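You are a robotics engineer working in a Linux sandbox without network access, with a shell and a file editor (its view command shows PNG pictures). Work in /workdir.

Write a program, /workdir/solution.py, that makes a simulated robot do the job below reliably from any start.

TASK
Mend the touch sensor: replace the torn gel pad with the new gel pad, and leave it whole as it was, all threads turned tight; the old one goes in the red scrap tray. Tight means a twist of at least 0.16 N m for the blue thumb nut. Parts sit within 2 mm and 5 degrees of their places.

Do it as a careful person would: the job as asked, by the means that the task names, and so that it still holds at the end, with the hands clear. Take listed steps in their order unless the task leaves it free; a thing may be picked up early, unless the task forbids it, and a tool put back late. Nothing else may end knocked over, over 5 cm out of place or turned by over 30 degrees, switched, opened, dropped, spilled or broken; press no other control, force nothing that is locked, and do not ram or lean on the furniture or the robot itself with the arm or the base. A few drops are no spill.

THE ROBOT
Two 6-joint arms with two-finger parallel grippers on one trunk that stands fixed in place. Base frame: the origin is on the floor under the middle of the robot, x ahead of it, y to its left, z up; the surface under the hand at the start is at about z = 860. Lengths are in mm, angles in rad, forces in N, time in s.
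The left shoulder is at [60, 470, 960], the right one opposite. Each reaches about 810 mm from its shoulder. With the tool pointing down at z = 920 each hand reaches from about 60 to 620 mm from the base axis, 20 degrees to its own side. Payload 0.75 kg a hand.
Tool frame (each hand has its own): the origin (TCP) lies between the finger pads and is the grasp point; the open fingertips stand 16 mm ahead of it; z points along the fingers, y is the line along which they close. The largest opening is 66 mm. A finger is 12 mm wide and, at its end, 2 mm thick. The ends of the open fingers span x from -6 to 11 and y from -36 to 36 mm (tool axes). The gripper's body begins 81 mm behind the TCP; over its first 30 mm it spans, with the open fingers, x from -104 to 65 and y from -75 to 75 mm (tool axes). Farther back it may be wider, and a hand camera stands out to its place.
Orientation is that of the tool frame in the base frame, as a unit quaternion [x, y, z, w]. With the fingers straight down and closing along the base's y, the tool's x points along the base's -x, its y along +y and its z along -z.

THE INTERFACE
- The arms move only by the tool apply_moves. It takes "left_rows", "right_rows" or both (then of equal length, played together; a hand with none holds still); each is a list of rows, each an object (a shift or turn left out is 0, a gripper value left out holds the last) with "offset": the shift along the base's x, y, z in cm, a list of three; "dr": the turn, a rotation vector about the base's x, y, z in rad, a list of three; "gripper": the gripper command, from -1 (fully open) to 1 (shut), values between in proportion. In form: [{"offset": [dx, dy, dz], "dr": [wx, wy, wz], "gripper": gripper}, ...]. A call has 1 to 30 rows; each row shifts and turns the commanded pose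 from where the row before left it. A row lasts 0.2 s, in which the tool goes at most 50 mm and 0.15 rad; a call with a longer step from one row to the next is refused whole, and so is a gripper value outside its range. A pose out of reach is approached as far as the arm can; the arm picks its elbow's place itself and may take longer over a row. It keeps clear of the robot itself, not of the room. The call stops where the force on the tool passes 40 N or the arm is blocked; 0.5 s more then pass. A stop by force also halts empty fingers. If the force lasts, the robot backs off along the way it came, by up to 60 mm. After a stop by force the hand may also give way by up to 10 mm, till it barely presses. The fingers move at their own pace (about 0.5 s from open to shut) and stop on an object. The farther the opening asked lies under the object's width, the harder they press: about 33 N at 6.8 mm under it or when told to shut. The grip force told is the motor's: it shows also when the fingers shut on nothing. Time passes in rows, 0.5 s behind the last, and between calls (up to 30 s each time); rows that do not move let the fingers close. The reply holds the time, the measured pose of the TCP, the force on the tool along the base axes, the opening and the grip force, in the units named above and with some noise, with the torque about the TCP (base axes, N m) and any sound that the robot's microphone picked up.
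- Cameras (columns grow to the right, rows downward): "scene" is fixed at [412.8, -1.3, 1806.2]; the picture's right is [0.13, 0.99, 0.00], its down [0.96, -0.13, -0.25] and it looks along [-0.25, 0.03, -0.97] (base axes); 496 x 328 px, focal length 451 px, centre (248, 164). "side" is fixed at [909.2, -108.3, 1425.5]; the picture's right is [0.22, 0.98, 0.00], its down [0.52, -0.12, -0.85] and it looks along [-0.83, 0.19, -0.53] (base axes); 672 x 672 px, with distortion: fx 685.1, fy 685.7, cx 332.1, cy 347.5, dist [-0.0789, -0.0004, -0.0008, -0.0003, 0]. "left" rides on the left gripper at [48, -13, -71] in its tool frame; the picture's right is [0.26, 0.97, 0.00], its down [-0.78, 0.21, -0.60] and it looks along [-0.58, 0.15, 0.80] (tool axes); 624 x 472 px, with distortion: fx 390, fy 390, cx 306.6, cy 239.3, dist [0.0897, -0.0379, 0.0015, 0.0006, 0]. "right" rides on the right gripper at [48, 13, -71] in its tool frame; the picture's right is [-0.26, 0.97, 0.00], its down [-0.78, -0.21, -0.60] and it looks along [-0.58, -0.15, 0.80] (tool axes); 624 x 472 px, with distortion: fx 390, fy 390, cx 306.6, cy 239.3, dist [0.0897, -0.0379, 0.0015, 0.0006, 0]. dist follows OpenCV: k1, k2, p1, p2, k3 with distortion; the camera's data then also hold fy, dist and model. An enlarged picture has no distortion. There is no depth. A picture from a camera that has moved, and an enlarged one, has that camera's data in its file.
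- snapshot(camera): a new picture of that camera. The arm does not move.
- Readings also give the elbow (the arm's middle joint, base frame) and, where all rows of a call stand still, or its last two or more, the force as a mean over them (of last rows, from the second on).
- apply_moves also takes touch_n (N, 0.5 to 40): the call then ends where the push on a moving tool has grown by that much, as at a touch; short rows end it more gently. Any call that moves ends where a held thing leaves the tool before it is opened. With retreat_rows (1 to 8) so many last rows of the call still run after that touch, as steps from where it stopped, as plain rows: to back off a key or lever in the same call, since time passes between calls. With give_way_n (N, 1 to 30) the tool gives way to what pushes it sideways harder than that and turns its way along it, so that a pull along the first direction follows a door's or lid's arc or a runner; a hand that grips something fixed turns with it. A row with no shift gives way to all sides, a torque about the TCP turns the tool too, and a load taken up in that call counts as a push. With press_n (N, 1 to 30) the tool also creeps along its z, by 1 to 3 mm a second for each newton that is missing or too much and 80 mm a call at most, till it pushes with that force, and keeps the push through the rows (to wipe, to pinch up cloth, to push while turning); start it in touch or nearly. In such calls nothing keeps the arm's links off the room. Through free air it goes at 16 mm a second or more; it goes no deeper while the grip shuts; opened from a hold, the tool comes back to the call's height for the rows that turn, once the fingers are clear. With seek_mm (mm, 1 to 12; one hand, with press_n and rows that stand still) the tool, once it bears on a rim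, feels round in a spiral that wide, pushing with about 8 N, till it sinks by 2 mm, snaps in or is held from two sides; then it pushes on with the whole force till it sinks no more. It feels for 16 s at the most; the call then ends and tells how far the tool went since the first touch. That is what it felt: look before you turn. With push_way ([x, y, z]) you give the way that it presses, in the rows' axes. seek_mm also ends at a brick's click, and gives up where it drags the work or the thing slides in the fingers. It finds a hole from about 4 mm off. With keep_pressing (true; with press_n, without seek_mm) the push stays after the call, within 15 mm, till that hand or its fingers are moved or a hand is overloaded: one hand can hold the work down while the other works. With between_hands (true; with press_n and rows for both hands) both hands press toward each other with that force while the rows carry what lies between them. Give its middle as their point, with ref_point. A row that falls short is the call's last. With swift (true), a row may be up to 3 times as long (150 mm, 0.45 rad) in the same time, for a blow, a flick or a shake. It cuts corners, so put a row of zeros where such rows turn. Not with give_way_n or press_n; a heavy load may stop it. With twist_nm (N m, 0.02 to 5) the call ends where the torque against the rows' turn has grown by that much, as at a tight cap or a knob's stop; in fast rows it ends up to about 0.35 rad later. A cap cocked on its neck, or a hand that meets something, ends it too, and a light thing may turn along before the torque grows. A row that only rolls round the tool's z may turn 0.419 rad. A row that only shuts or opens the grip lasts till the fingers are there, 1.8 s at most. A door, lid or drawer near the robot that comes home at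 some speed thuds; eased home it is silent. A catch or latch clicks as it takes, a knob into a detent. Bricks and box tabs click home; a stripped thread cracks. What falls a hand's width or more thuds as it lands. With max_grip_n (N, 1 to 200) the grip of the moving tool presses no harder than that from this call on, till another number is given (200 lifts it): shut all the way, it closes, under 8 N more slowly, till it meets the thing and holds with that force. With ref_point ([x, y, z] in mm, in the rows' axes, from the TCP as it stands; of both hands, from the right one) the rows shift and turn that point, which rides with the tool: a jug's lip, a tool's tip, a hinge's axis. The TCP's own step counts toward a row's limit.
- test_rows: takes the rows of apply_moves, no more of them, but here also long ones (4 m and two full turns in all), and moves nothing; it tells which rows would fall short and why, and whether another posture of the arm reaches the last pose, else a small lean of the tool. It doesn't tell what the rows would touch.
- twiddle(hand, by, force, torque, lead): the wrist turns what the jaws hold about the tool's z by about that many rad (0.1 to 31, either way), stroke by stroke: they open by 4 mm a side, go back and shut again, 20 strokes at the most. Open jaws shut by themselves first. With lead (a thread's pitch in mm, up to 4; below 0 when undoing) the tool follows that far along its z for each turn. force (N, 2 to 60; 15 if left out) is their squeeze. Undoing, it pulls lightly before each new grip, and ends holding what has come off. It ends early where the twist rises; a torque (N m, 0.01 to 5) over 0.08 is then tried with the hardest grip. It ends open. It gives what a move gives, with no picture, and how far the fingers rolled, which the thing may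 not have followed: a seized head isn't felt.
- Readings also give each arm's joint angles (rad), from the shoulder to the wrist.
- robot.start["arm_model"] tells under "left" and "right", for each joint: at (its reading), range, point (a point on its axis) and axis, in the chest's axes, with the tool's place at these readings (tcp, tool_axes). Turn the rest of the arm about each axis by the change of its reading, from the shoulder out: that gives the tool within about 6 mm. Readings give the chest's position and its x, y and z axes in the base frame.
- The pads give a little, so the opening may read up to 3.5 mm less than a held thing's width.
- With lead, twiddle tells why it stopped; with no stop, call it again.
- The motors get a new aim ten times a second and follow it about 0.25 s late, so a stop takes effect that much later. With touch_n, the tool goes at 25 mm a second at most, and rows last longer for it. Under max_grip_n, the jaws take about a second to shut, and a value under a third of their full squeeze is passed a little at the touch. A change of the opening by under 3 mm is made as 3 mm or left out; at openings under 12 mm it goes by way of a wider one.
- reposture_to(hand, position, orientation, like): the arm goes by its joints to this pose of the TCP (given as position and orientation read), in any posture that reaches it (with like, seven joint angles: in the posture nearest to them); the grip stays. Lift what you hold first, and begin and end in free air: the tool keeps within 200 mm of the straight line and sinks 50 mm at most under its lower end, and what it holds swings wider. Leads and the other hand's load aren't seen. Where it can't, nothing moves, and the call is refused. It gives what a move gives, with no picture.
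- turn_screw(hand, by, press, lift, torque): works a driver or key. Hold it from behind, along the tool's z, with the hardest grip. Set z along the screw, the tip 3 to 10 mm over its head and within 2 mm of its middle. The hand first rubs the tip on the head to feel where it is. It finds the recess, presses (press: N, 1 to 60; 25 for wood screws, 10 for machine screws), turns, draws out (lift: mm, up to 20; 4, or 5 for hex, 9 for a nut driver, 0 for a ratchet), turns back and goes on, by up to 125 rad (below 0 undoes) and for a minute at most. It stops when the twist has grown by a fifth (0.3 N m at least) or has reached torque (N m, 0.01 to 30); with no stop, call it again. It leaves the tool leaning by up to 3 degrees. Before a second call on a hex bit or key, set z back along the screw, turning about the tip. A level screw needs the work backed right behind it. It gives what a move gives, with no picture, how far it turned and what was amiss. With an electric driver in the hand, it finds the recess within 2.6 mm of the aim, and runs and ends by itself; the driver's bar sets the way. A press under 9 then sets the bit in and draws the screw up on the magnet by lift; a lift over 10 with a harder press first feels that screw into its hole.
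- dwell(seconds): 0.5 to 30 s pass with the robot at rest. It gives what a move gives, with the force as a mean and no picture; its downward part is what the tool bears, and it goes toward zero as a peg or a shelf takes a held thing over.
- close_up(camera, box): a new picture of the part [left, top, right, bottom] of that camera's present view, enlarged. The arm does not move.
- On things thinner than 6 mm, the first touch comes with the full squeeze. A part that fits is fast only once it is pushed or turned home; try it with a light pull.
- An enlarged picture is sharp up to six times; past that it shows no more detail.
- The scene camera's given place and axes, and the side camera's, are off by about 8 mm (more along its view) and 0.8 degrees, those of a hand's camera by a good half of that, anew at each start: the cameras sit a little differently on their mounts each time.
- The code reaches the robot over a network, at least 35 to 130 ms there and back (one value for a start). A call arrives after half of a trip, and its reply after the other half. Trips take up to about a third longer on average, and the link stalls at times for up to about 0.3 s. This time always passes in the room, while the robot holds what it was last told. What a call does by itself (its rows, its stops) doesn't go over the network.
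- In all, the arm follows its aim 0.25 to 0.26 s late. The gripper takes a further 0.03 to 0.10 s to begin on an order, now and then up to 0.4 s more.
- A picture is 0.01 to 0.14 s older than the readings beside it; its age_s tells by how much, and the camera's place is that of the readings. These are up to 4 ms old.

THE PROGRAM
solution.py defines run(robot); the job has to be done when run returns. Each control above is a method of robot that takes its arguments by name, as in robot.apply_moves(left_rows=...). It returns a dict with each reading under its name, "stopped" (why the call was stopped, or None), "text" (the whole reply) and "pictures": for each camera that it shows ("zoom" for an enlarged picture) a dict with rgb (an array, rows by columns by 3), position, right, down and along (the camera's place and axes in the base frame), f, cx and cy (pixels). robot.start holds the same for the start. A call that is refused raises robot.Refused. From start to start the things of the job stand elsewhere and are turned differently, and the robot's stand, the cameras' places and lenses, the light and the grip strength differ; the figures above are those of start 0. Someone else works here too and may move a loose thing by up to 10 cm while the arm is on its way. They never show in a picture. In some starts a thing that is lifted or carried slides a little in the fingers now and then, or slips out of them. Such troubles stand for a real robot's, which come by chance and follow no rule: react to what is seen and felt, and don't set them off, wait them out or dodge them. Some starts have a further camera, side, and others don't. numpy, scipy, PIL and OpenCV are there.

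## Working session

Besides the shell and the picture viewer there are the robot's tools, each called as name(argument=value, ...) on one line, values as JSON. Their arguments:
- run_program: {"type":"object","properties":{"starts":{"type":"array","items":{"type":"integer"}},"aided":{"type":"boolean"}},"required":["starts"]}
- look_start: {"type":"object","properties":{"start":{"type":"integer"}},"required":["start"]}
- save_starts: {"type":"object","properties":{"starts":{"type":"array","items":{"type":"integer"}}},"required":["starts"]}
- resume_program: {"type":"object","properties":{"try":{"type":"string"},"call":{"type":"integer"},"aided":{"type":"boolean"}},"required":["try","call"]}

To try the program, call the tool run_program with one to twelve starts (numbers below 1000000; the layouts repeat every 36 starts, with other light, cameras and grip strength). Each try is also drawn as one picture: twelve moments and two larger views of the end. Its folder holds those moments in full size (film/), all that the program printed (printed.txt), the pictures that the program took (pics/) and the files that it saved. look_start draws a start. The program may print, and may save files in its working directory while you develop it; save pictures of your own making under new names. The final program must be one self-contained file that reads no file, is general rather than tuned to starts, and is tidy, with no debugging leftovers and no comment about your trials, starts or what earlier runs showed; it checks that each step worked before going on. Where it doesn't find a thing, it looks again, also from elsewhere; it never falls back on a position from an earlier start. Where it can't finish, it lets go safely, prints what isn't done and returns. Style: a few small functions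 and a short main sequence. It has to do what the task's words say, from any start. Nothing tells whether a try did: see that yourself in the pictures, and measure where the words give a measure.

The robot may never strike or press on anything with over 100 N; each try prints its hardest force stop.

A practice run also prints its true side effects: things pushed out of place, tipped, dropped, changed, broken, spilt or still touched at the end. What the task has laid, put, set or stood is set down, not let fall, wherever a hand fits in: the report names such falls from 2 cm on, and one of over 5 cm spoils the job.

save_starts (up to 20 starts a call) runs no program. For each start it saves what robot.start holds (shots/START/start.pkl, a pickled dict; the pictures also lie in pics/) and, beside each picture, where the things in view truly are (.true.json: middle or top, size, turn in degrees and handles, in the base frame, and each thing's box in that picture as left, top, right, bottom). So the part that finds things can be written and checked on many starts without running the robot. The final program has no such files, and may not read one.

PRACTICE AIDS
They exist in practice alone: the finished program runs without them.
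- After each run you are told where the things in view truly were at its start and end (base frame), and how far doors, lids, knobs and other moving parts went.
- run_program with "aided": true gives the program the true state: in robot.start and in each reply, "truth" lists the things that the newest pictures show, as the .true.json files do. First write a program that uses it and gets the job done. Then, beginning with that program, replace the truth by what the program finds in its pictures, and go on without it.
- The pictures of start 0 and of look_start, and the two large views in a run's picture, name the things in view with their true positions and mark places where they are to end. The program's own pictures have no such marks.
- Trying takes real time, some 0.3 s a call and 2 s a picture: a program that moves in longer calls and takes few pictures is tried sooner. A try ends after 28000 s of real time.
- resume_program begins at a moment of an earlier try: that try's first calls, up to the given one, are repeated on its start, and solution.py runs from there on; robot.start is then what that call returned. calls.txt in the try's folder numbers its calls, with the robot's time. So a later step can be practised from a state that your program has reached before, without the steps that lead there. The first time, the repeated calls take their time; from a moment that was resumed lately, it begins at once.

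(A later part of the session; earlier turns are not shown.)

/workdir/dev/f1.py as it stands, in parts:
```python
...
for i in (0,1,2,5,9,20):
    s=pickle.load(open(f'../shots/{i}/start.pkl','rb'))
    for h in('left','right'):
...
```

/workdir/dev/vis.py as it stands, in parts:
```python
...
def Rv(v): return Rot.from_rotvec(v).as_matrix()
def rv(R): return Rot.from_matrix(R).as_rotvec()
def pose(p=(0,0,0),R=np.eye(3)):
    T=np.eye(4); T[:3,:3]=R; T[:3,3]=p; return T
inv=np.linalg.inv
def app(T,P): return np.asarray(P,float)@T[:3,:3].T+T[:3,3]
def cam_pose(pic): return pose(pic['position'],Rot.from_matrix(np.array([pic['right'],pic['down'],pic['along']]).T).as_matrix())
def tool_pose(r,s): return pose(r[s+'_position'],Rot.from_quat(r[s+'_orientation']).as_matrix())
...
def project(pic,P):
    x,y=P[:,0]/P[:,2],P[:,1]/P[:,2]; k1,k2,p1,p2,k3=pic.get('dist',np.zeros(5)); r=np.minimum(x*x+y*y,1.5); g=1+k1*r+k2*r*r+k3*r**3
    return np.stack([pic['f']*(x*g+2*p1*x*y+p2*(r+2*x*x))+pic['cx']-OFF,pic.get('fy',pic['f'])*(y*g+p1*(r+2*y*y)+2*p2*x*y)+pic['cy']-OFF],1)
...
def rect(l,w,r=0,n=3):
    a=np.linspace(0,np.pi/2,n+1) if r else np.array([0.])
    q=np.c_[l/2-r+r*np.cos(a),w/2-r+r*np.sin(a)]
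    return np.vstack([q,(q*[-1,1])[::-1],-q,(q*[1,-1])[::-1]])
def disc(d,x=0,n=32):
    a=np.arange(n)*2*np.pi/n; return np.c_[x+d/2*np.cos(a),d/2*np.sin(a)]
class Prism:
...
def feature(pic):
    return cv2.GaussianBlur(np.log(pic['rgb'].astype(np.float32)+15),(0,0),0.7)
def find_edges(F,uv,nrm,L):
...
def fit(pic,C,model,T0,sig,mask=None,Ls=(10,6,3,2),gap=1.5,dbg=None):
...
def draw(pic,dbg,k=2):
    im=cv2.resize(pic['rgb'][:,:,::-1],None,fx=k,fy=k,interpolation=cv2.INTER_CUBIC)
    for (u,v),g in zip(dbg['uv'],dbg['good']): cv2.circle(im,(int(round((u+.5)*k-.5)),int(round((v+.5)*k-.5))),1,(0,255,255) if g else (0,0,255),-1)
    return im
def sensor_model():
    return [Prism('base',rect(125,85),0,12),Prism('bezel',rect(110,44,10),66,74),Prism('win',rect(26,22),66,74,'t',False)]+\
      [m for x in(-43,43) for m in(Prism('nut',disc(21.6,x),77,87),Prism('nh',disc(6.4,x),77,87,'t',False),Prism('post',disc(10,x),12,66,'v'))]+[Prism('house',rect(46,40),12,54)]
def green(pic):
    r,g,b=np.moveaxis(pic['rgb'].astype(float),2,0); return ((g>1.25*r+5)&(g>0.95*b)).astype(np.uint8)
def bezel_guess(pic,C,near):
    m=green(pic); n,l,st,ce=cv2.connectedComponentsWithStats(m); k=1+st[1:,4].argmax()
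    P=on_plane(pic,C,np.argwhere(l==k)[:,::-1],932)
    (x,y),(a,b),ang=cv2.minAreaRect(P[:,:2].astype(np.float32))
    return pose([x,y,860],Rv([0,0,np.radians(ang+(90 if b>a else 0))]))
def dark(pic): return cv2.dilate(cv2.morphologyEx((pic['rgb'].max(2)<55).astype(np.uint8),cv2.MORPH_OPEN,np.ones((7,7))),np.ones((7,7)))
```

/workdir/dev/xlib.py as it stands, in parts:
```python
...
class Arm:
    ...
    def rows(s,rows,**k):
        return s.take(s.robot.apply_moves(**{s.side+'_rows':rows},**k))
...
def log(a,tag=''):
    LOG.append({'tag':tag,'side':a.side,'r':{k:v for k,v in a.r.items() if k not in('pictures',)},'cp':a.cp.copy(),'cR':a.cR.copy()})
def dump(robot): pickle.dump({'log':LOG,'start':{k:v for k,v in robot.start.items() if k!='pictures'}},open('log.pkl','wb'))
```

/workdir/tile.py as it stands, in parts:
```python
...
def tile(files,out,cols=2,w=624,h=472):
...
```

```bash
cd /workdir/dev; python3 - <<'E'
s=open('vis.py').read()
i=s.index('def sensor_model'); j=s.index('def green')
s=s[:i]+'''def sensor_model():
    return [Prism('base',rect(124,84.2),0,16,'t'),Prism('bezel',rect(110,44,12),66.5,74),Prism('win',rect(26.4,21.4),66,74,'t',False)]+\\
      [m for x in(-43,43) for m in(Prism('nut',disc(21.75,x),78.3,87),Prism('nh',disc(6.5,x),77,87,'t',False),Prism('post',disc(10,x),16,66,'v'))]+[Prism('house',rect(51.2,42,2),16,54,'bv')]
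def fit_sensor(pic,C,T0,mask,dbg=None):
    M=sensor_model(); sig=[20,20,20,.1,.1,.1]
    T,q=fit(pic,C,[m for m in M if m.name in('bezel','nut','nh')],T0,sig,mask,Ls=(16,12,8,4,3))
    return fit(pic,C,M,T,sig,mask,Ls=(6,4,3,2),dbg=dbg)
'''+s[j:]
open('vis.py','w').write(s)
E
cat > v3.py <<'E'
from vis import *
out={}
for st in(28,27):
  for h in('left','right'):
    prev=None; rows=[]
    for n in [f'r{k}' for k in range(9)]+['rb0','rb1']+[f't{k}' for k in range(11)]:
        D=pickle.load(open(f'../runs/006_start{st}/{h}_{n}.pkl','rb')); pic=D['pic']; C=cam_pose(pic); mask=dark(pic)
        T,q=max([fit_sensor(pic,C,T0,mask) for T0 in [bezel_guess(pic,C,None)]+([prev] if prev is not None else [])],key=lambda x:x[1])
        if T[1,0]>0: T=T@pose(R=Rv([0,0,np.pi]))
        prev=T; W=tool_pose(D['r'],h)
        tcp=app(inv(T),W[:3,3]); yaw=np.arctan2(T[1,0],T[0,0])
        ref={28:-82,27:-92}[st]; d=W[:3,3]-Rv([0,0,np.radians(ref)])@tcp
        rows.append((n,T,C,W,D['r'][h+'_joint angles']))
        print(st,h,n.ljust(3),f'q{q:.2f} sensor by tcp',d,'tilt',np.degrees(T[:2,2]),'yaw %.2f'%np.degrees(yaw))
    out[st,h]=rows
pickle.dump(out,open('roll.pkl','wb'))
E
time python3 v3.py
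```

```text
28 left r0  q0.74 sensor by tcp [296.35 -26.02 853.34] tilt [-0.68 -1.38] yaw -79.38
28 left r1  q0.69 sensor by tcp [298.31 -27.01 852.58] tilt [ 0.61 -1.69] yaw -79.33
28 left r2  q0.80 sensor by tcp [299.27 -26.7  852.14] tilt [ 0.63 -0.95] yaw -79.61
28 left r3  q0.91 sensor by tcp [299.83 -26.62 852.16] tilt [ 0.34 -0.85] yaw -79.53
28 left r4  q0.92 sensor by tcp [300.78 -26.62 852.03] tilt [ 0.53 -1.14] yaw -79.39
28 left r5  q0.90 sensor by tcp [301.71 -25.61 852.11] tilt [ 0.86 -0.75] yaw -79.48
28 left r6  q0.82 sensor by tcp [301.48 -24.09 851.32] tilt [ 0.33 -0.57] yaw -79.76
28 left r7  q0.81 sensor by tcp [299.48 -23.87 851.2 ] tilt [-0.93 -0.92] yaw -79.50
28 left r8  q0.93 sensor by tcp [300.64 -22.75 850.61] tilt [ 0.11 -0.77] yaw -79.25
28 left rb0 q0.80 sensor by tcp [301.31 -24.12 851.24] tilt [ 0.24 -0.67] yaw -79.69
28 left rb1 q0.93 sensor by tcp [300.72 -26.66 852.17] tilt [ 0.47 -1.16] yaw -79.41
28 left t0  q0.92 sensor by tcp [301.37 -26.62 851.69] tilt [ 0.79 -0.85] yaw -79.49
28 left t1  q0.93 sensor by tcp [300.72 -26.63 851.98] tilt [ 0.46 -1.22] yaw -79.35
28 left t2  q0.88 sensor by tcp [300.43 -26.34 852.38] tilt [ 0.33 -1.18] yaw -79.45
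28 left t3  q0.89 sensor by tcp [300.6  -25.88 852.18] tilt [ 0.26 -0.64] yaw -79.67
28 left t4  q0.92 sensor by tcp [300.8  -26.77 852.27] tilt [ 0.46 -1.11] yaw -79.41
28 left t5  q0.82 sensor by tcp [300.4  -26.74 851.66] tilt [ 0.63 -1.78] yaw -79.19
28 left t6  q0.91 sensor by tcp [300.39 -26.56 852.19] tilt [ 0.38 -1.17] yaw -79.40
28 left t7  q0.71 sensor by tcp [300.38 -26.02 851.73] tilt [-0.45 -0.96] yaw -79.52
28 left t8  q0.94 sensor by tcp [300.51 -26.73 852.21] tilt [ 0.49 -1.11] yaw -79.42
28 left t9  q0.87 sensor by tcp [301.15 -26.48 851.86] tilt [ 1.09 -0.8 ] yaw -79.48
28 left t10 q0.91 sensor by tcp [300.42 -26.59 851.92] tilt [ 0.41 -1.15] yaw -79.42
28 right r0  q0.84 sensor by tcp [299.09 -32.   860.7 ] tilt [2.43 0.97] yaw -83.37
28 right r1  q0.87 sensor by tcp [298.71 -31.83 860.6 ] tilt [2.28 0.97] yaw -83.45
28 right r2  q0.73 sensor by tcp [298.61 -31.81 860.57] tilt [2.27 1.11] yaw -83.51
28 right r3  q0.85 sensor by tcp [299.32 -31.37 860.42] tilt [3.05 1.08] yaw -83.58
28 right r4  q0.95 sensor by tcp [298.74 -31.61 860.13] tilt [2.85 1.04] yaw -83.54
28 right r5  q0.98 sensor by tcp [298.38 -31.72 860.15] tilt [2.79 0.81] yaw -83.51
28 right r6  q0.93 sensor by tcp [298.92 -31.99 860.5 ] tilt [3.2  0.77] yaw -83.49
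28 right r7  q0.76 sensor by tcp [299.14 -32.16 860.  ] tilt [3.55 0.71] yaw -83.38
28 right r8  q0.89 sensor by tcp [297.3  -32.   860.01] tilt [1.95 0.62] yaw -83.50
28 right rb0 q0.94 sensor by tcp [298.69 -31.97 860.32] tilt [3.13 0.79] yaw -83.51
28 right rb1 q0.96 sensor by tcp [298.77 -31.54 860.27] tilt [2.89 1.  ] yaw -83.51
28 right t0  q0.96 sensor by tcp [299.25 -31.12 860.06] tilt [2.93 1.01] yaw -83.19
28 right t1  q0.95 sensor by tcp [298.89 -31.54 860.26] tilt [2.84 0.99] yaw -83.50
28 right t2  q0.89 sensor by tcp [298.64 -31.62 860.05] tilt [2.8  0.98] yaw -83.62
28 right t3  q0.82 sensor by tcp [299.05 -31.47 860.28] tilt [2.78 1.25] yaw -83.48
28 right t4  q0.90 sensor by tcp [298.94 -31.47 860.35] tilt [2.8 1. ] yaw -83.61
28 right t5  q0.92 sensor by tcp [298.18 -31.39 860.19] tilt [2.79 0.75] yaw -83.74
28 right t6  q0.95 sensor by tcp [298.62 -31.45 860.1 ] tilt [2.81 0.99] yaw -83.57
28 right t7  q0.80 sensor by tcp [298.47 -31.94 859.84] tilt [1.9  0.91] yaw -83.72
28 right t8  q0.93 sensor by tcp [298.68 -31.48 860.06] tilt [2.81 1.  ] yaw -83.56
28 right t9  q0.92 sensor by tcp [299.   -31.38 859.79] tilt [3.49 0.77] yaw -83.48
28 right t10 q0.92 sensor by tcp [298.78 -31.79 860.22] tilt [2.82 0.98] yaw -83.58
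27 left r0  q0.92 sensor by tcp [294.2   13.1  860.17] tilt [2.06 3.23] yaw -91.35
27 left r1  q0.76 sensor by tcp [296.65  14.66 860.12] tilt [2.86 2.94] yaw -91.36
27 left r2  q0.89 sensor by tcp [297.4   17.46 860.23] tilt [2.79 3.01] yaw -91.36
27 left r3  q0.98 sensor by tcp [296.71  19.95 860.18] tilt [2.71 2.5 ] yaw -91.36
27 left r4  q0.92 sensor by tcp [295.38  21.75 860.51] tilt [2.99 2.15] yaw -91.28
27 left r5  q0.90 sensor by tcp [293.7   23.35 860.2 ] tilt [3.44 2.06] yaw -91.31
27 left r6  q0.82 sensor by tcp [289.86  25.2  859.86] tilt [2.96 2.7 ] yaw -91.73
27 left r7  q0.81 sensor by tcp [287.45  23.51 859.8 ] tilt [2.98 1.92] yaw -91.46
27 left r8  q0.83 sensor by tcp [285.54  21.9  858.98] tilt [3.44 1.71] yaw -91.59
27 left rb0 q0.84 sensor by tcp [290.84  25.44 858.75] tilt [3.23 2.12] yaw -91.34
27 left rb1 q0.92 sensor by tcp [295.27  22.09 860.55] tilt [2.94 2.13] yaw -91.32
27 left t0  q0.95 sensor by tcp [296.61  22.51 860.02] tilt [3.26 2.17] yaw -92.06
27 left t1  q0.91 sensor by tcp [295.22  22.1  860.48] tilt [2.96 2.13] yaw -91.31
27 left t2  q0.86 sensor by tcp [295.09  21.73 860.43] tilt [2.81 2.04] yaw -90.95
27 left t3  q0.97 sensor by tcp [294.79  21.68 860.35] tilt [2.84 2.51] yaw -90.89
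27 left t4  q0.92 sensor by tcp [295.11  21.94 860.26] tilt [2.92 2.18] yaw -91.15
27 left t5  q0.83 sensor by tcp [295.65  22.12 860.32] tilt [2.92 2.05] yaw -91.55
27 left t6  q0.88 sensor by tcp [295.05  21.67 860.35] tilt [2.9  2.14] yaw -91.10
27 left t7  q0.78 sensor by tcp [293.87  21.78 860.12] tilt [1.99 2.07] yaw -90.88
27 left t8  q0.92 sensor by tcp [295.13  22.01 860.26] tilt [2.92 2.15] yaw -91.14
27 left t9  q0.90 sensor by tcp [295.84  22.35 860.19] tilt [3.24 2.49] yaw -91.38
27 left t10 q0.91 sensor by tcp [295.08  21.85 860.65] tilt [2.89 2.19] yaw -91.09
27 right r0  q0.50 sensor by tcp [293.04   1.19 852.57] tilt [-0.05  0.99] yaw -96.52
27 right r1  q0.49 sensor by tcp [293.02  -0.03 852.34] tilt [-0.37  0.6 ] yaw -96.80
27 right r2  q0.57 sensor by tcp [290.08  14.46 865.91] tilt [-2.91 -2.69] yaw -93.78
27 right r3  q0.87 sensor by tcp [294.    16.02 852.03] tilt [-0.33  0.85] yaw -96.92
27 right r4  q0.97 sensor by tcp [294.67  16.23 852.13] tilt [0.39 0.57] yaw -96.77
27 right r5  q0.94 sensor by tcp [294.62  15.99 852.1 ] tilt [0.38 0.19] yaw -96.74
27 right r6  q0.83 sensor by tcp [293.25  16.26 852.08] tilt [-0.45  0.12] yaw -96.60
27 right r7  q0.79 sensor by tcp [292.34  16.15 853.04] tilt [-0.71  0.06] yaw -96.69
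27 right r8  q0.84 sensor by tcp [292.37  16.02 852.52] tilt [-0.4  -0.08] yaw -96.61
27 right rb0 q0.82 sensor by tcp [294.71  16.42 852.22] tilt [ 0.8  -0.03] yaw -96.70
27 right rb1 q0.97 sensor by tcp [294.73  16.24 851.98] tilt [0.46 0.61] yaw -96.81
27 right t0  q0.94 sensor by tcp [295.49  16.04 852.13] tilt [0.7  0.37] yaw -96.72
27 right t1  q0.97 sensor by tcp [294.74  16.29 852.2 ] tilt [0.46 0.57] yaw -96.76
27 right t2  q0.96 sensor by tcp [294.58  15.96 852.15] tilt [0.37 0.61] yaw -96.84
27 right t3  q0.93 sensor by tcp [294.56  16.39 852.15] tilt [0.49 0.63] yaw -96.83
27 right t4  q0.96 sensor by tcp [294.58  15.95 852.02] tilt [0.3  0.55] yaw -96.80
27 right t5  q0.89 sensor by tcp [294.78  16.26 852.52] tilt [0.36 0.42] yaw -96.82
27 right t6  q0.95 sensor by tcp [294.63  16.42 852.14] tilt [0.48 0.56] yaw -96.81
27 right t7  q0.84 sensor by tcp [294.58  16.23 851.57] tilt [-0.44  0.82] yaw -96.88
27 right t8  q0.95 sensor by tcp [294.67  16.5  852.08] tilt [0.46 0.58] yaw -96.82
27 right t9  q0.95 sensor by tcp [295.58  15.64 852.  ] tilt [ 1.24 -0.29] yaw -96.65
27 right t10 q0.95 sensor by tcp [294.53  16.2  852.07] tilt [0.34 0.63] yaw -96.82
real	0m8.403s
user	0m8.335s
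sys	0m0.147s
```

```bash
cd /workdir/runs/006_start28; python3 - <<'E'
import cv2,sys,numpy as np
sys.path.insert(0,'/workdir'); from tile import tile
ims=[]
for f in ['left_g0','left_g2','left_g3','right_g0','right_g2','right_g3']:
    im=cv2.imread(f+'.png'); ims.append(((im/255.)**0.55*255).astype(np.uint8))
tile(ims,'/workdir/t.png',3,560,424)
E
head -5 printed.txt | cut -c 100-
```

```text
[ 0.06  0.1  -0.04] w 66.0 gf 0.0 
 [0.03 0.08 0.01] w 53.0 gf 0.1 
 [ 0.07  0.09 -0.02] w 40.1 gf 0.0 
 [0.06 0.08 0.  ] w 25.8 gf 0.1 
 [0.1  0.05 0.  ] w 12.9 gf 0.1 
```

View /workdir/t.png

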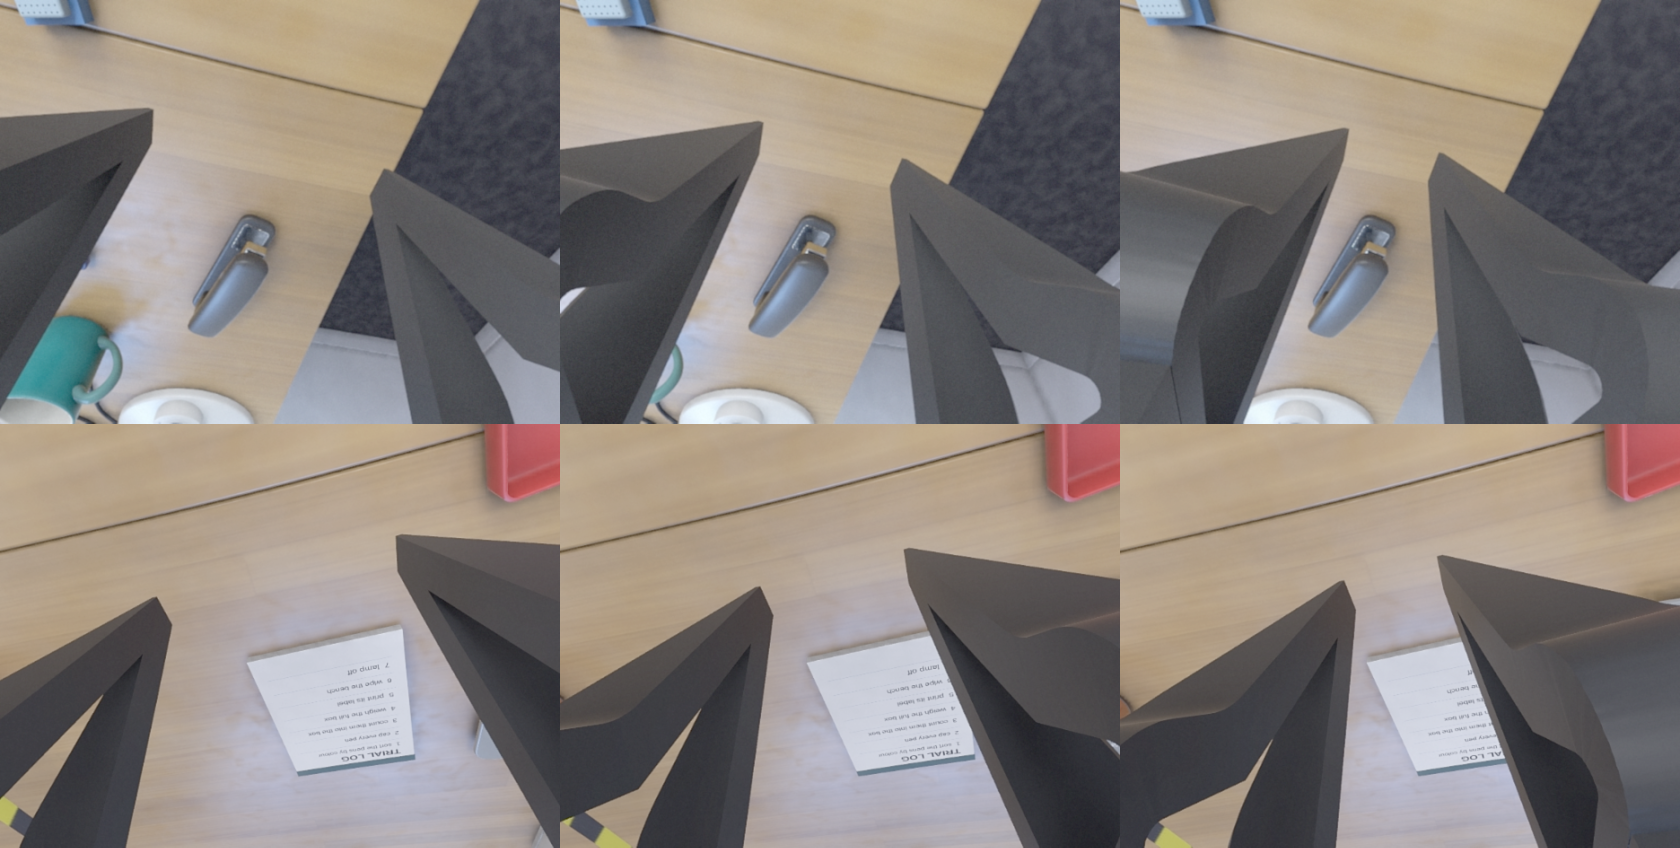

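```bash
cd /workdir/dev; cat > v4.py <<'E'
from vis import *
from scipy.optimize import least_squares
out=pickle.load(open('roll.pkl','rb')); mounts={}
for (st,h),rows in out.items():
    data=[]
    for n,T,C,W,q in rows:
        pic=pickle.load(open(f'../runs/006_start{st}/{h}_{n}.pkl','rb'))['pic']; d={}
        T,qq=fit(pic,C,sensor_model(),T,[20,20,20,.1,.1,.1],dark(pic),Ls=(3,2),dbg=d)
        if qq>0.72: data.append((T,C,W,np.linalg.cholesky(d['H']).T))
    M0=[inv(W)@C for T,C,W,_ in data]; M0=pose(np.mean([m[:3,3] for m in M0],0),Rot.from_matrix([m[:3,:3] for m in M0]).mean().as_matrix())
    S0=data[len(data)//2][0]; yaw=np.radians({28:-82,27:-92}[st])
    def res(x):
        M=pose(M0[:3,3]+x[:3],Rv(x[3:6])@M0[:3,:3]); S=pose(S0[:3,3]+x[6:9],Rv([0,0,yaw])); E=Rv(x[9:12]); r=[]
        for T,C,W,U in data:
            Ct=pose(W[:3,3],E@W[:3,:3])@M; Tp=C@inv(Ct)@S
            r.append(U@np.r_[Tp[:3,3]-T[:3,3],rv(Tp[:3,:3]@T[:3,:3].T)])
        return np.r_[np.concatenate(r),x[2]/0.1,x[3:6]/0.002]
    s=least_squares(res,np.zeros(12),loss='soft_l1',f_scale=3,x_scale='jac'); x=s.x
    print(st,h,len(data),'nominal',M0[:3,3],'d',x[:3],'rot',np.degrees(x[3:6]),'E',np.degrees(x[9:]),'rms',np.sqrt(np.mean(s.fun**2)).round(1))
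    mounts[st,h]=(M0,x[:6])
pickle.dump(mounts,open('mounts.pkl','wb'))
E
python3 v4.py
cat > v5.py <<'E'
# finger silhouette lines from the dark mask
from vis import *
from scipy.optimize import least_squares
mounts=pickle.load(open('mounts.pkl','rb'))
def lines(f,w):
    xa,xb,sa,t0,sb,st=f; P=[];Tn=[]
    for s in(-1,1):
        for a,b,u in(((xa,w/2,16),(xb,w/2,16),np.linspace(.15,.85,12)),((xa,w/2,16),(xa-sa*40,w/2,-24),np.linspace(.04,1,30)),((xb,w/2+t0,16),(xb+sb*25,w/2+t0+st*25,-9),np.linspace(.06,1,25))):
            a=np.array(a)*[1,s,1]; b=np.array(b)*[1,s,1]; P.append(a+(b-a)*u[:,None]); Tn.append(np.tile((b-a)/np.linalg.norm(b-a),(len(u),1)))
    return np.vstack(P),np.vstack(Tn)
import sys; sys.path.insert(0,'/workdir'); from tile import tile
if __name__=='__main__':
  ims=[]
  for (st,h),(M0,x) in mounts.items():
    for k in(0,3):
        D=pickle.load(open(f'../runs/006_start{st}/{h}_g{k}.pkl','rb')); pic=D['pic']; w=D['r'][h+'_gripper_width']
        M=pose(M0[:3,3]+x[:3],Rv(x[3:6])@M0[:3,:3])
        P,_=lines([-4,4,.2,.5,.2,.35],w); uv=project(pic,app(inv(M),P))
        ims.append(draw(pic,dict(uv=uv,good=np.ones(len(uv),bool)),1))
  tile(ims,'/workdir/t.png',4,420,318)
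E
python3 v5.py
```

```text
28 left 20 nominal [ 47.78 -13.72 -70.77] d [ 2.24  3.22 -0.02] rot [ 0.1  -0.5   0.13] E [-0.95  0.18 -2.4 ] rms 4.1
28 right 22 nominal [ 48.47  12.85 -70.59] d [-0.58 -0.01 -0.04] rot [0.3  0.02 0.  ] E [ 1.2  -2.63  1.53] rms 4.4
27 left 22 nominal [ 47.36 -12.21 -70.8 ] d [ 5.07 -5.26  0.01] rot [ 0.24  0.2  -0.09] E [ 2.39 -2.97 -0.76] rms 5.5
27 right 19 nominal [ 48.18  12.37 -70.68] d [ 0.88 -1.07 -0.04] rot [-0.56 -0.06  0.  ] E [-0.12 -0.18  4.76] rms 3.7
```

View /workdir/t.png

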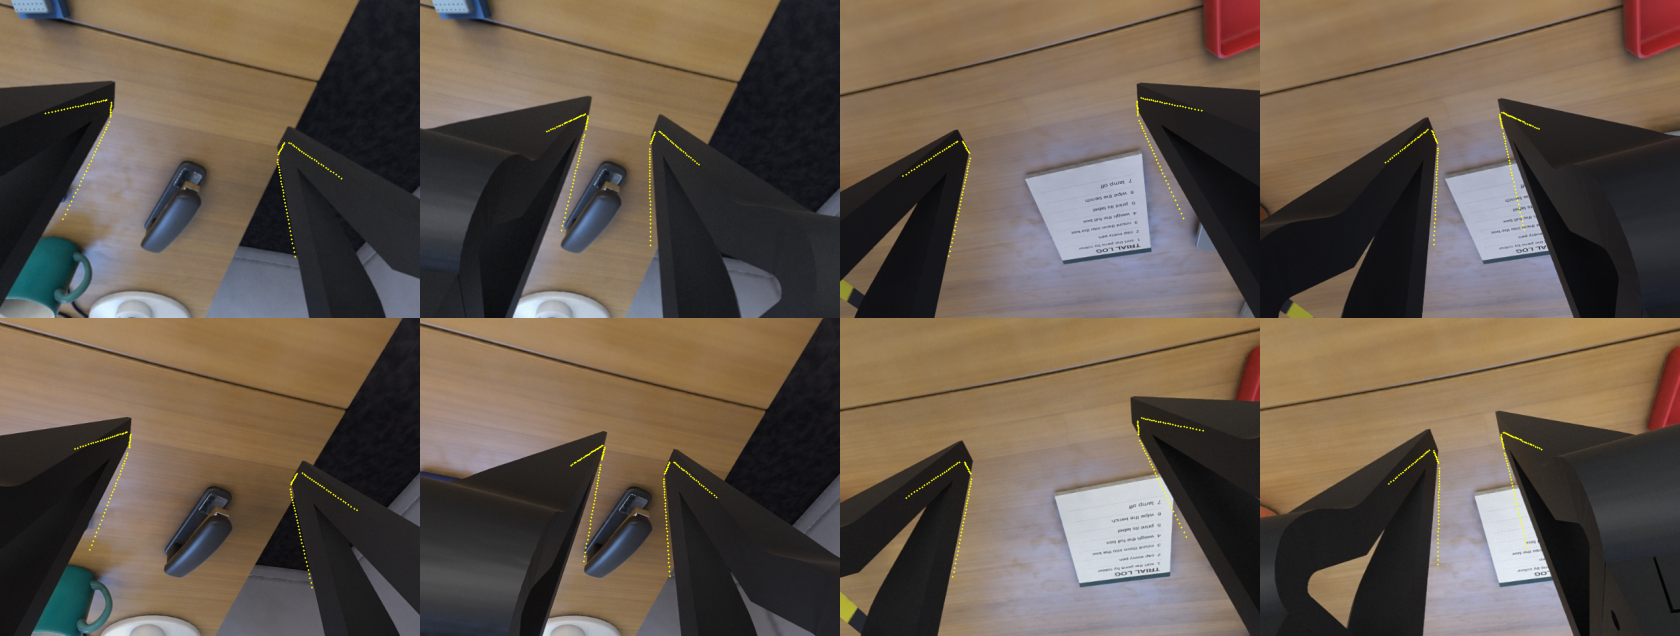

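```bash
cd /workdir/dev; cat > v6.py <<'E'
from v5 import *
f0=np.array([-3,9,.1,.5,.3,.35]); keys=list(mounts); X=np.r_[f0,np.zeros(6*4)]
pics={(key,k):pickle.load(open(f'../runs/006_start{key[0]}/{key[1]}_g{k}.pkl','rb')) for key in keys for k in range(4)}
def proj(X,key,D):
    M0,x=mounts[key]; i=keys.index(key); x=x+X[6+6*i:12+6*i]
    M=pose(M0[:3,3]+x[:3],Rv(x[3:6])@M0[:3,:3]); P,t=lines(X[:6],D['r'][key[1]+'_gripper_width'])
    uv=project(D['pic'],app(inv(M),P)); tg=project(D['pic'],app(inv(M),P+.1*t))-uv
    return uv,(tg/np.linalg.norm(tg,axis=1)[:,None])[:,::-1]*[-1,1]
for L in(20,14,8,5,3,2):
    obs=[]
    for (key,k),D in pics.items():
        uv,n=proj(X,key,D); off,st=find_edges(feature(D['pic']),uv,n,L); obs.append((key,D,uv+n*off[:,None],st>0.12))
    def res(X):
        r=[]
        for key,D,g,ok in obs:
            uv,n=proj(X,key,D); r.append(((uv-g)*n).sum(1)[ok])
        return np.r_[np.concatenate(r),(X[6:].reshape(4,6)/[.1,.1,3,.002,.002,.002]).ravel()]
    s=least_squares(res,X,loss='cauchy',f_scale=max(L/4,.5),x_scale='jac'); X=s.x
    print(L,X[:6].round(3).tolist(),np.median(abs(s.fun)).round(2))
print(X[6:].reshape(4,6)*[1,1,1,57,57,57])
ims=[]
for (key,k),D in pics.items():
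    if k in(0,3) and key[0]==27: uv,n=proj(X,key,D); ims.append(draw(D['pic'],dict(uv=uv,good=np.ones(len(uv),bool)),2)[150:700,200:1050])
tile(ims,'/workdir/t.png',2,700,453)
E
python3 v6.py
```

```text
20 [-1.556, 8.775, 0.13, 0.808, 0.236, 0.348] 0.68
14 [-1.636, 8.424, 0.131, 1.254, 0.246, 0.316] 0.51
8 [-1.601, 8.396, 0.135, 1.366, 0.244, 0.318] 0.48
5 [-1.442, 8.488, 0.142, 1.404, 0.24, 0.328] 0.4
3 [-1.323, 8.559, 0.147, 1.473, 0.237, 0.337] 0.33
2 [-1.309, 8.553, 0.148, 1.576, 0.229, 0.357] 0.25
[[ 0.01  2.58 -4.23  1.35  0.01  0.23]
 [ 0.48 -3.36 -0.99 -1.72 -0.12 -0.27]
 [-0.4   3.3  -1.81  1.52  0.36  0.44]
 [-0.01 -1.71 -7.73 -0.95 -0.01 -0.32]]
```

View /workdir/t.png

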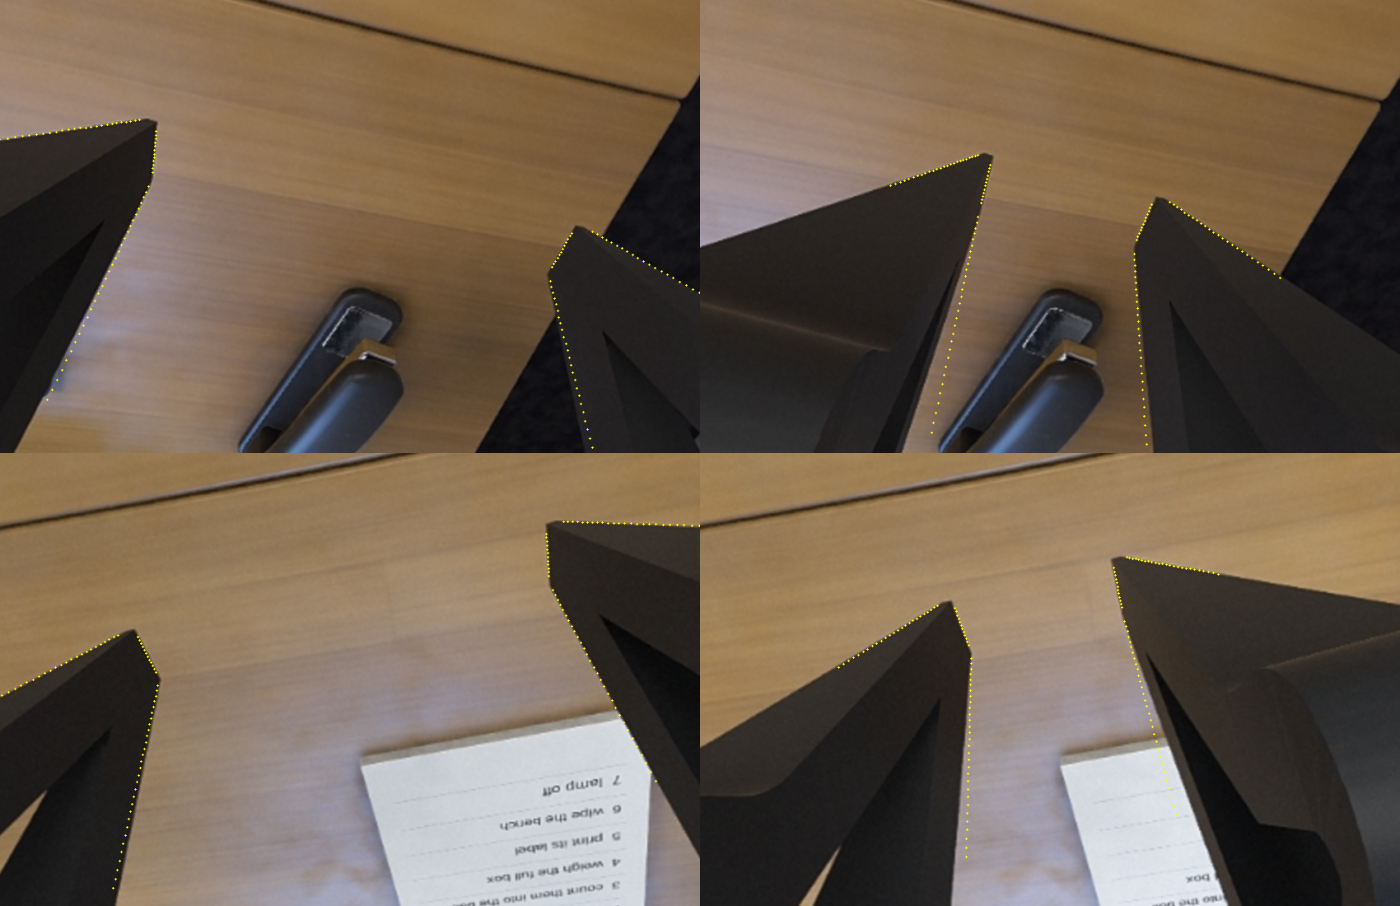

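```bash
cd /workdir/dev; python3 - <<'E'
s=open('v5.py').read()
s=s.replace("xa,xb,sa,t0,sb,st=f;","xa,xb,sa,t0,sb,st,sy,y0,dz=f; w=w+2*y0;").replace("(xa-sa*40,w/2,-24)","(xa-sa*40,w/2+sy*40,-24)").replace("((xa,w/2,16),(xb,w/2,16)","((xa,w/2,16),(xb,w/2+dz,16)")
open('v5.py','w').write(s)
s=open('v6.py').read()
s=s.replace("[-3,9,.1,.5,.3,.35]","[-1.5,8.5,.15,1.3,.23,.35,0.05,0,0]").replace("X[6+6*i:12+6*i]","X[9+6*i:15+6*i]").replace("X[:6]","X[:9]").replace("X[6:]","X[9:]")
open('v6.py','w').write(s)
E
python3 v6.py
```

```text
20 [-1.611, 8.5, 0.359, 2.036, 0.203, 0.441, 0.1, 0.097, -0.227] 0.19
14 [-1.367, 8.47, 0.367, 2.066, 0.203, 0.44, 0.103, -0.001, 0.041] 0.16
8 [-1.314, 8.501, 0.369, 2.061, 0.203, 0.44, 0.104, -0.013, 0.052] 0.14
5 [-1.262, 8.538, 0.371, 2.06, 0.203, 0.44, 0.105, -0.021, 0.058] 0.14
3 [-1.233, 8.559, 0.37, 2.062, 0.203, 0.439, 0.104, -0.025, 0.062] 0.14
2 [-1.147, 8.636, 0.369, 2.086, 0.205, 0.436, 0.104, -0.024, 0.062] 0.13
[[ 0.19 -0.32 -3.9  -0.   -0.03 -0.45]
 [ 0.39 -0.11 -0.44 -0.14 -0.08  0.49]
 [ 0.01  0.27 -0.97  0.08  0.07 -0.27]
 [-0.05  1.39 -7.33  0.5   0.03  0.32]]
```

```bash
cd /workdir/dev; cat > v7.py <<'E'
from v5 import *
FP=[-1.2,8.6,0.37,2.07,0.204,0.438,0.104,0,0]
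def calib(pic,M0,w):
    P,t=lines(FP,w); F=feature(pic); dk=cv2.GaussianBlur(np.log(pic['rgb'].max(2).astype(np.float32)+15),(0,0),1)
    def proj(x):
        Mi=inv(pose(M0[:3,3]+x[:3],Rv(x[3:6])@M0[:3,:3])); uv=project(pic,app(Mi,P)); tg=project(pic,app(Mi,P+.1*t))-uv
        return uv,(tg/np.linalg.norm(tg,axis=1)[:,None])[:,::-1]*[-1,1]
    best=None
    for d in np.stack(np.meshgrid(*[np.arange(-9,9.1,1.5)]*3),-1).reshape(-1,3):
        uv,n=proj(np.r_[d,0,0,0]); n=n*np.tile(np.repeat([1,-1,1],[12,30,25]),2)[:,None]*np.repeat([1,-1],67)[:,None]
        a=map_coordinates(dk,(uv+5*n).T[::-1],order=1,mode='nearest'); b=map_coordinates(dk,(uv-5*n).T[::-1],order=1,mode='nearest')
        sc=np.minimum(abs(a-b),.6).mean()
        if best is None or sc>best[0]: best=sc,d
    x=np.r_[best[1],0,0,0]
    for L in(8,5,3,2):
        uv,n=proj(x); off,st=find_edges(F,uv,n,L); g=uv+n*off[:,None]; ok=st>.1
        s=least_squares(lambda x:np.r_[((proj(x)[0]-g)*n).sum(1)[ok]/.5,x/[5,5,5,.007,.007,.007]],x,loss='cauchy',f_scale=max(L/2,1),x_scale='jac'); x=s.x
    return x,(abs(s.fun[:-6])<1.5).sum()/len(ok)
if __name__=='__main__':
  for h in('left','right'):
    X=[]
    for i in range(36):
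        s=pickle.load(open(f'../shots/{i}/start.pkl','rb')); pic=s['pictures'][h]; M0=inv(tool_pose(s,h))@cam_pose(pic)
        x,q=calib(pic,M0,66); X.append(np.r_[x[:3],np.degrees(x[3:]),q,M0[:3,3],np.degrees(rv(M0[:3,:3]))])
    X=np.array(X); g=X[:,6]>.7; print(h,g.sum(),'\nmean',X[g].mean(0),'\nstd ',X[g].std(0),'\nmax',abs(X[g]).max(0)[:6],np.sort(X[:,6])[:6])
E
time python3 v7.py
```

```text
left 36 
mean [  0.09   0.27   0.35  -0.16  -0.02  -0.17   0.97  47.89 -12.68 -70.83 -31.15 -23.97  72.43] 
std  [3.94 3.15 4.97 0.28 0.2  0.23 0.02 0.95 0.97 0.18 0.08 0.07 0.06] 
max [7.69 7.25 9.87 0.87 0.59 0.65] [0.94 0.94 0.95 0.95 0.96 0.96]
right 36 
mean [  0.53   0.98  -0.85   0.31   0.03   0.15   0.98  47.93  12.68 -70.56 -25.66 -33.36 100.82] 
std  [3.67 3.   4.71 0.26 0.32 0.28 0.03 0.42 0.35 0.34 0.08 0.08 0.06] 
max [ 9.91  6.64 13.69  0.93  0.7   0.77] [0.88 0.92 0.93 0.93 0.93 0.94]
real	0m22.598s
user	0m22.576s
sys	0m0.188s
```

```bash
cd /workdir/dev; cat > ctl.py <<'E'
import numpy as np, cv2, pickle
from scipy.spatial.transform import Rotation as Rot
np.set_printoptions(precision=2,suppress=True,linewidth=200)
inv=np.linalg.inv
def Rv(v): return Rot.from_rotvec(v).as_matrix()
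def rv(R): return Rot.from_matrix(R).as_rotvec()
def pose(p=(0,0,0),R=np.eye(3)):
    T=np.eye(4); T[:3,:3]=R; T[:3,3]=p; return T
def diff(A,B): return np.r_[A[:3,3]-B[:3,3],rv(A[:3,:3]@B[:3,:3].T)]
DOWN=np.diag([-1.,1.,-1.])
JOINTS=[0,1,3,4,5,6]
SLACK=np.array([2,9,3,1.5,2,2])*1e-3
class Hand:
    def __init__(s,robot,side):
        s.robot,s.side=robot,side; s.model=robot.start['arm_model'][side]; s.skew=np.eye(3); s.slack=np.zeros(6); s.take(robot.start); s.n=0
    def take(s,r):
        s.r=r; g=lambda k:r[s.side+'_'+k]
        s.read=pose(g('position'),Rot.from_quat(g('orientation')).as_matrix()); s.q=np.array(g('joint angles')); s.width=g('gripper_width'); return r
    @property
    def pose(s): return pose(s.read[:3,3],s.skew@s.read[:3,:3])
    def jac(s):
        m=s.model; T=np.eye(4); cols=[]
        for i in JOINTS:
            a,p=np.array(m['axis'][i]),np.array(m['point'][i]); cols.append((T[:3,:3]@a,T[:3,:3]@p+T[:3,3]))
            R=Rv(a*(s.q[i]-m['at'][i])); T=T@pose(p-R@p,R)
        tcp=T[:3,:3]@m['tcp']+T[:3,3]
        return np.array([np.r_[np.cross(a,tcp-p),a] for a,p in cols]).T
    def send(s,d,pace=25,still=1,**k):
        n=int(np.ceil(max(np.linalg.norm(d[:3])/pace,np.linalg.norm(d[3:])/0.14,1e-3)))
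        rows=[{'offset':list(d[:3]/n/10),'dr':list(d[3:]/n)}]*n+[{'offset':[0,0,0]}]*still
        for i in range(0,len(rows),30): s.take(s.robot.apply_moves(**{s.side+'_rows':rows[i:i+30]},**k)); s.n+=1
    def move(s,goal,pace=25):
        d=diff(goal,s.pose); s.send(d,pace,2); s.slack=np.sign(np.linalg.solve(s.jac(),d))*SLACK
    def nudge(s,goal,tol):
        J=s.jac(); e=diff(goal,s.pose); A=J/tol[:,None]; q0=s.q[JOINTS]
        dq=np.linalg.solve(A.T@A+np.eye(6)/0.03**2,A.T@(e/tol))
        need=np.linalg.norm(A,axis=0)*abs(dq)>0.5
        if need.any():
            A=A[:,need]; dq[:]=0; dq[need]=np.linalg.solve(A.T@A+np.eye(need.sum())/0.03**2,A.T@(e/tol))
            dq+=np.where(need,np.sign(dq)*SLACK-s.slack,0)
        s.send(J@dq,8,0); s.slack=np.clip(s.slack+dq-(s.q[JOINTS]-q0),-SLACK,SLACK)
    def settle(s,goal,tol=0.4,ztol=1.0,tries=14,log=None):
        tol=np.array([tol,tol,ztol,.012,.012,.008])
        for k in range(tries):
            e=diff(goal,s.pose)
            if log is not None: log.append(e*[1,1,1,57,57,57])
            if np.hypot(*e[:2])<tol[0] and (abs(e)<tol).all(): return k
            s.nudge(goal,tol)
        return tries
E
cat > e4.py <<'E'
def run(robot):
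    L=Hand(robot,'left'); R=Hand(robot,'right'); R.move(pose([300,-400,1100],DOWN)); rng=np.random.default_rng(0); out=open('log.txt','w')
    for r in(350,480,540,565):
        p=np.array([60+r*np.cos(-.5),470+r*np.sin(-.5),955.]); ks=[]
        L.move(pose(p+[-20,10,40],DOWN))
        for k in range(5):
            G=pose(p+np.r_[rng.normal(size=2)*2,18],DOWN); L.move(G) if k==0 else None
            lg=[]; ks.append(L.settle(G,log=lg)); print(r,'settle\n',np.array(lg),file=out)
            if k>2:
                for j in range(4):
                    G[2,3]-=4.5; lg=[]; ks.append(-L.settle(G,ztol=2,log=lg)); print(r,'down\n',np.array(lg),file=out)
        print(r,ks)
    out.close()
E
cat ctl.py e4.py > ../solution.py
```

```text
(no output)
```

run_program(starts=[6,8])

```text
start 6: the program ran to its end; ended at 343 s after 394 calls; force stops 0; side effects: none; picture: runs/007_start6/film.png
truly, at the start (base frame, mm): sensor body middle [390.0, -42.0, 900.0], turned -67.0 degrees; gel pad middle [431.0, 174.0, 873.0], turned -23.0 degrees; bezel middle [390.0, -42.0, 930.0], turned -67.0 degrees; blue thumb nut middle [373.0, -3.0, 940.0], turned -67.0 degrees; blue thumb nut middle [406.0, -82.0, 940.0], turned -67.0 degrees; torn gel pad middle [390.0, -42.0, 923.0], turned -67.0 degrees; red scrap tray top [449.0, -205.0, 864.0], turned -67.0 degrees; scrap tray middle [449.0, -205.0, 873.0], turned -67.0 degrees; rubber stamp middle [590.0, 50.0, 899.0], turned -82.0 degrees; ink pad middle [590.0, 190.0, 866.0], turned -94.0 degrees; kitchen scale tare button middle [557.0, -192.0, 879.0], slid to -0.0 (shut 0.0, open 2.0)
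truly, at the end (base frame, mm): sensor body middle [390.0, -42.0, 900.0], turned -67.0 degrees; gel pad middle [431.0, 174.0, 873.0], turned -23.0 degrees; bezel middle [390.0, -42.0, 930.0], turned -67.0 degrees; blue thumb nut middle [373.0, -3.0, 940.0], turned -67.0 degrees; blue thumb nut middle [406.0, -82.0, 940.0], turned -67.0 degrees; torn gel pad middle [390.0, -42.0, 923.0], turned -67.0 degrees; red scrap tray top [449.0, -205.0, 864.0], turned -67.0 degrees; ink pad middle [590.0, 190.0, 866.0], turned -94.0 degrees; rubber stamp middle [590.0, 50.0, 899.0], turned -82.0 degrees; stapler arm middle [601.0, 380.0, 901.0], turned to -0.0 degrees (shut 0.0, open 9.0); stapler middle [600.0, 380.0, 876.0], turned -15.0 degrees; mug middle [750.0, 230.0, 907.0], turned 110.0 degrees; pen pot middle [745.0, 60.0, 909.0], turned -90.0 degrees; scrap tray middle [449.0, -205.0, 873.0], turned -67.0 degrees; kitchen scale middle [645.0, -140.0, 869.0], turned -92.0 degrees; label roll middle [900.0, 90.0, 891.0], turned 180.0 degrees
truly, parts that move: kitchen scale tare button slides from 0 (shut) to 2 (open) mm: -0 at the start, -0 to -0 on the way, -0 at the end; stapler arm turns from 0 (shut) to 9 (open) degrees: -0 at the start, -0 to -0 on the way, -0 at the end; desk fan speed dial turns from 0 (shut) to 120 (open) degrees: 0 at the start, 0 to 0 on the way, 0 at the end
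350 [11, 1, 7, 14, -3, -1, -1, -4, 5, -14, -1, -2, -1]
480 [1, 7, 12, 3, -2, -2, -1, -13, 4, -14, -3, -6, -2]
540 [14, 2, 14, 8, -3, -5, -2, -6, 14, -2, -14, -12, -3]
565 [14, 14, 14, 14, -14, -14, -8, -2, 14, -1, -14, -14, -14]

start 8: the program ran to its end; ended at 406 s after 444 calls; force stops 0; side effects: none; picture: runs/007_start8/film.png
truly, at the start (base frame, mm): sensor body middle [394.0, -60.0, 900.0], turned -60.0 degrees; gel pad middle [413.0, 140.0, 873.0], turned 1.0 degrees; bezel middle [394.0, -60.0, 930.0], turned -60.0 degrees; blue thumb nut middle [373.0, -22.0, 940.0], turned -60.0 degrees; blue thumb nut middle [416.0, -97.0, 940.0], turned -60.0 degrees; torn gel pad middle [394.0, -60.0, 923.0], turned -60.0 degrees; red scrap tray top [373.0, -229.0, 864.0], turned 13.0 degrees; scrap tray middle [373.0, -229.0, 873.0], turned 13.0 degrees; kitchen scale tare button middle [557.0, -292.0, 879.0], slid to -0.0 (shut 0.0, open 2.0); ink pad middle [590.0, 90.0, 866.0], turned -94.0 degrees; rubber stamp middle [590.0, -50.0, 899.0], turned -82.0 degrees; stapler arm middle [601.0, 280.0, 901.0], turned to -0.0 degrees (shut 0.0, open 9.0); kitchen scale middle [645.0, -240.0, 869.0], turned -92.0 degrees; stapler middle [600.0, 280.0, 876.0], turned -15.0 degrees
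truly, at the end (base frame, mm): sensor body middle [394.0, -60.0, 900.0], turned -60.0 degrees; gel pad middle [413.0, 140.0, 873.0], turned 1.0 degrees; bezel middle [394.0, -60.0, 930.0], turned -60.0 degrees; blue thumb nut middle [373.0, -22.0, 940.0], turned -60.0 degrees; blue thumb nut middle [416.0, -97.0, 940.0], turned -60.0 degrees; torn gel pad middle [394.0, -60.0, 923.0], turned -60.0 degrees; red scrap tray top [373.0, -229.0, 864.0], turned 13.0 degrees; stapler arm middle [601.0, 280.0, 901.0], turned to -0.0 degrees (shut 0.0, open 9.0); stapler middle [600.0, 280.0, 876.0], turned -15.0 degrees; ink pad middle [590.0, 90.0, 866.0], turned -94.0 degrees; mug middle [750.0, 130.0, 907.0], turned 110.0 degrees; rubber stamp middle [590.0, -50.0, 899.0], turned -82.0 degrees; scrap tray middle [373.0, -229.0, 873.0], turned 13.0 degrees; pen pot middle [745.0, -40.0, 909.0], turned -90.0 degrees; kitchen scale tare button middle [557.0, -292.0, 879.0], slid to -0.0 (shut 0.0, open 2.0); label roll middle [900.0, -10.0, 891.0], turned -180.0 degrees
truly, parts that move: kitchen scale tare button slides from 0 (shut) to 2 (open) mm: -0 at the start, -0 to -0 on the way, -0 at the end; stapler arm turns from 0 (shut) to 9 (open) degrees: -0 at the start, -0 to -0 on the way, -0 at the end; desk fan vanes turns from 0 (shut) to 180 (open) degrees: 0 at the start, 0 to 0 on the way, 0 at the end
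350 [5, 5, 7, 14, -3, -11, -6, -2, 13, -3, -5, -13, -14]
480 [14, 2, 2, 4, -10, -14, -5, -1, 6, -2, -6, -4, -8]
540 [1, 9, 14, 14, -4, -2, -1, -9, 14, -2, -7, -8, -2]
565 [14, 8, 12, 14, -14, -14, -14, -14, 14, -14, -14, -14, -9]
```

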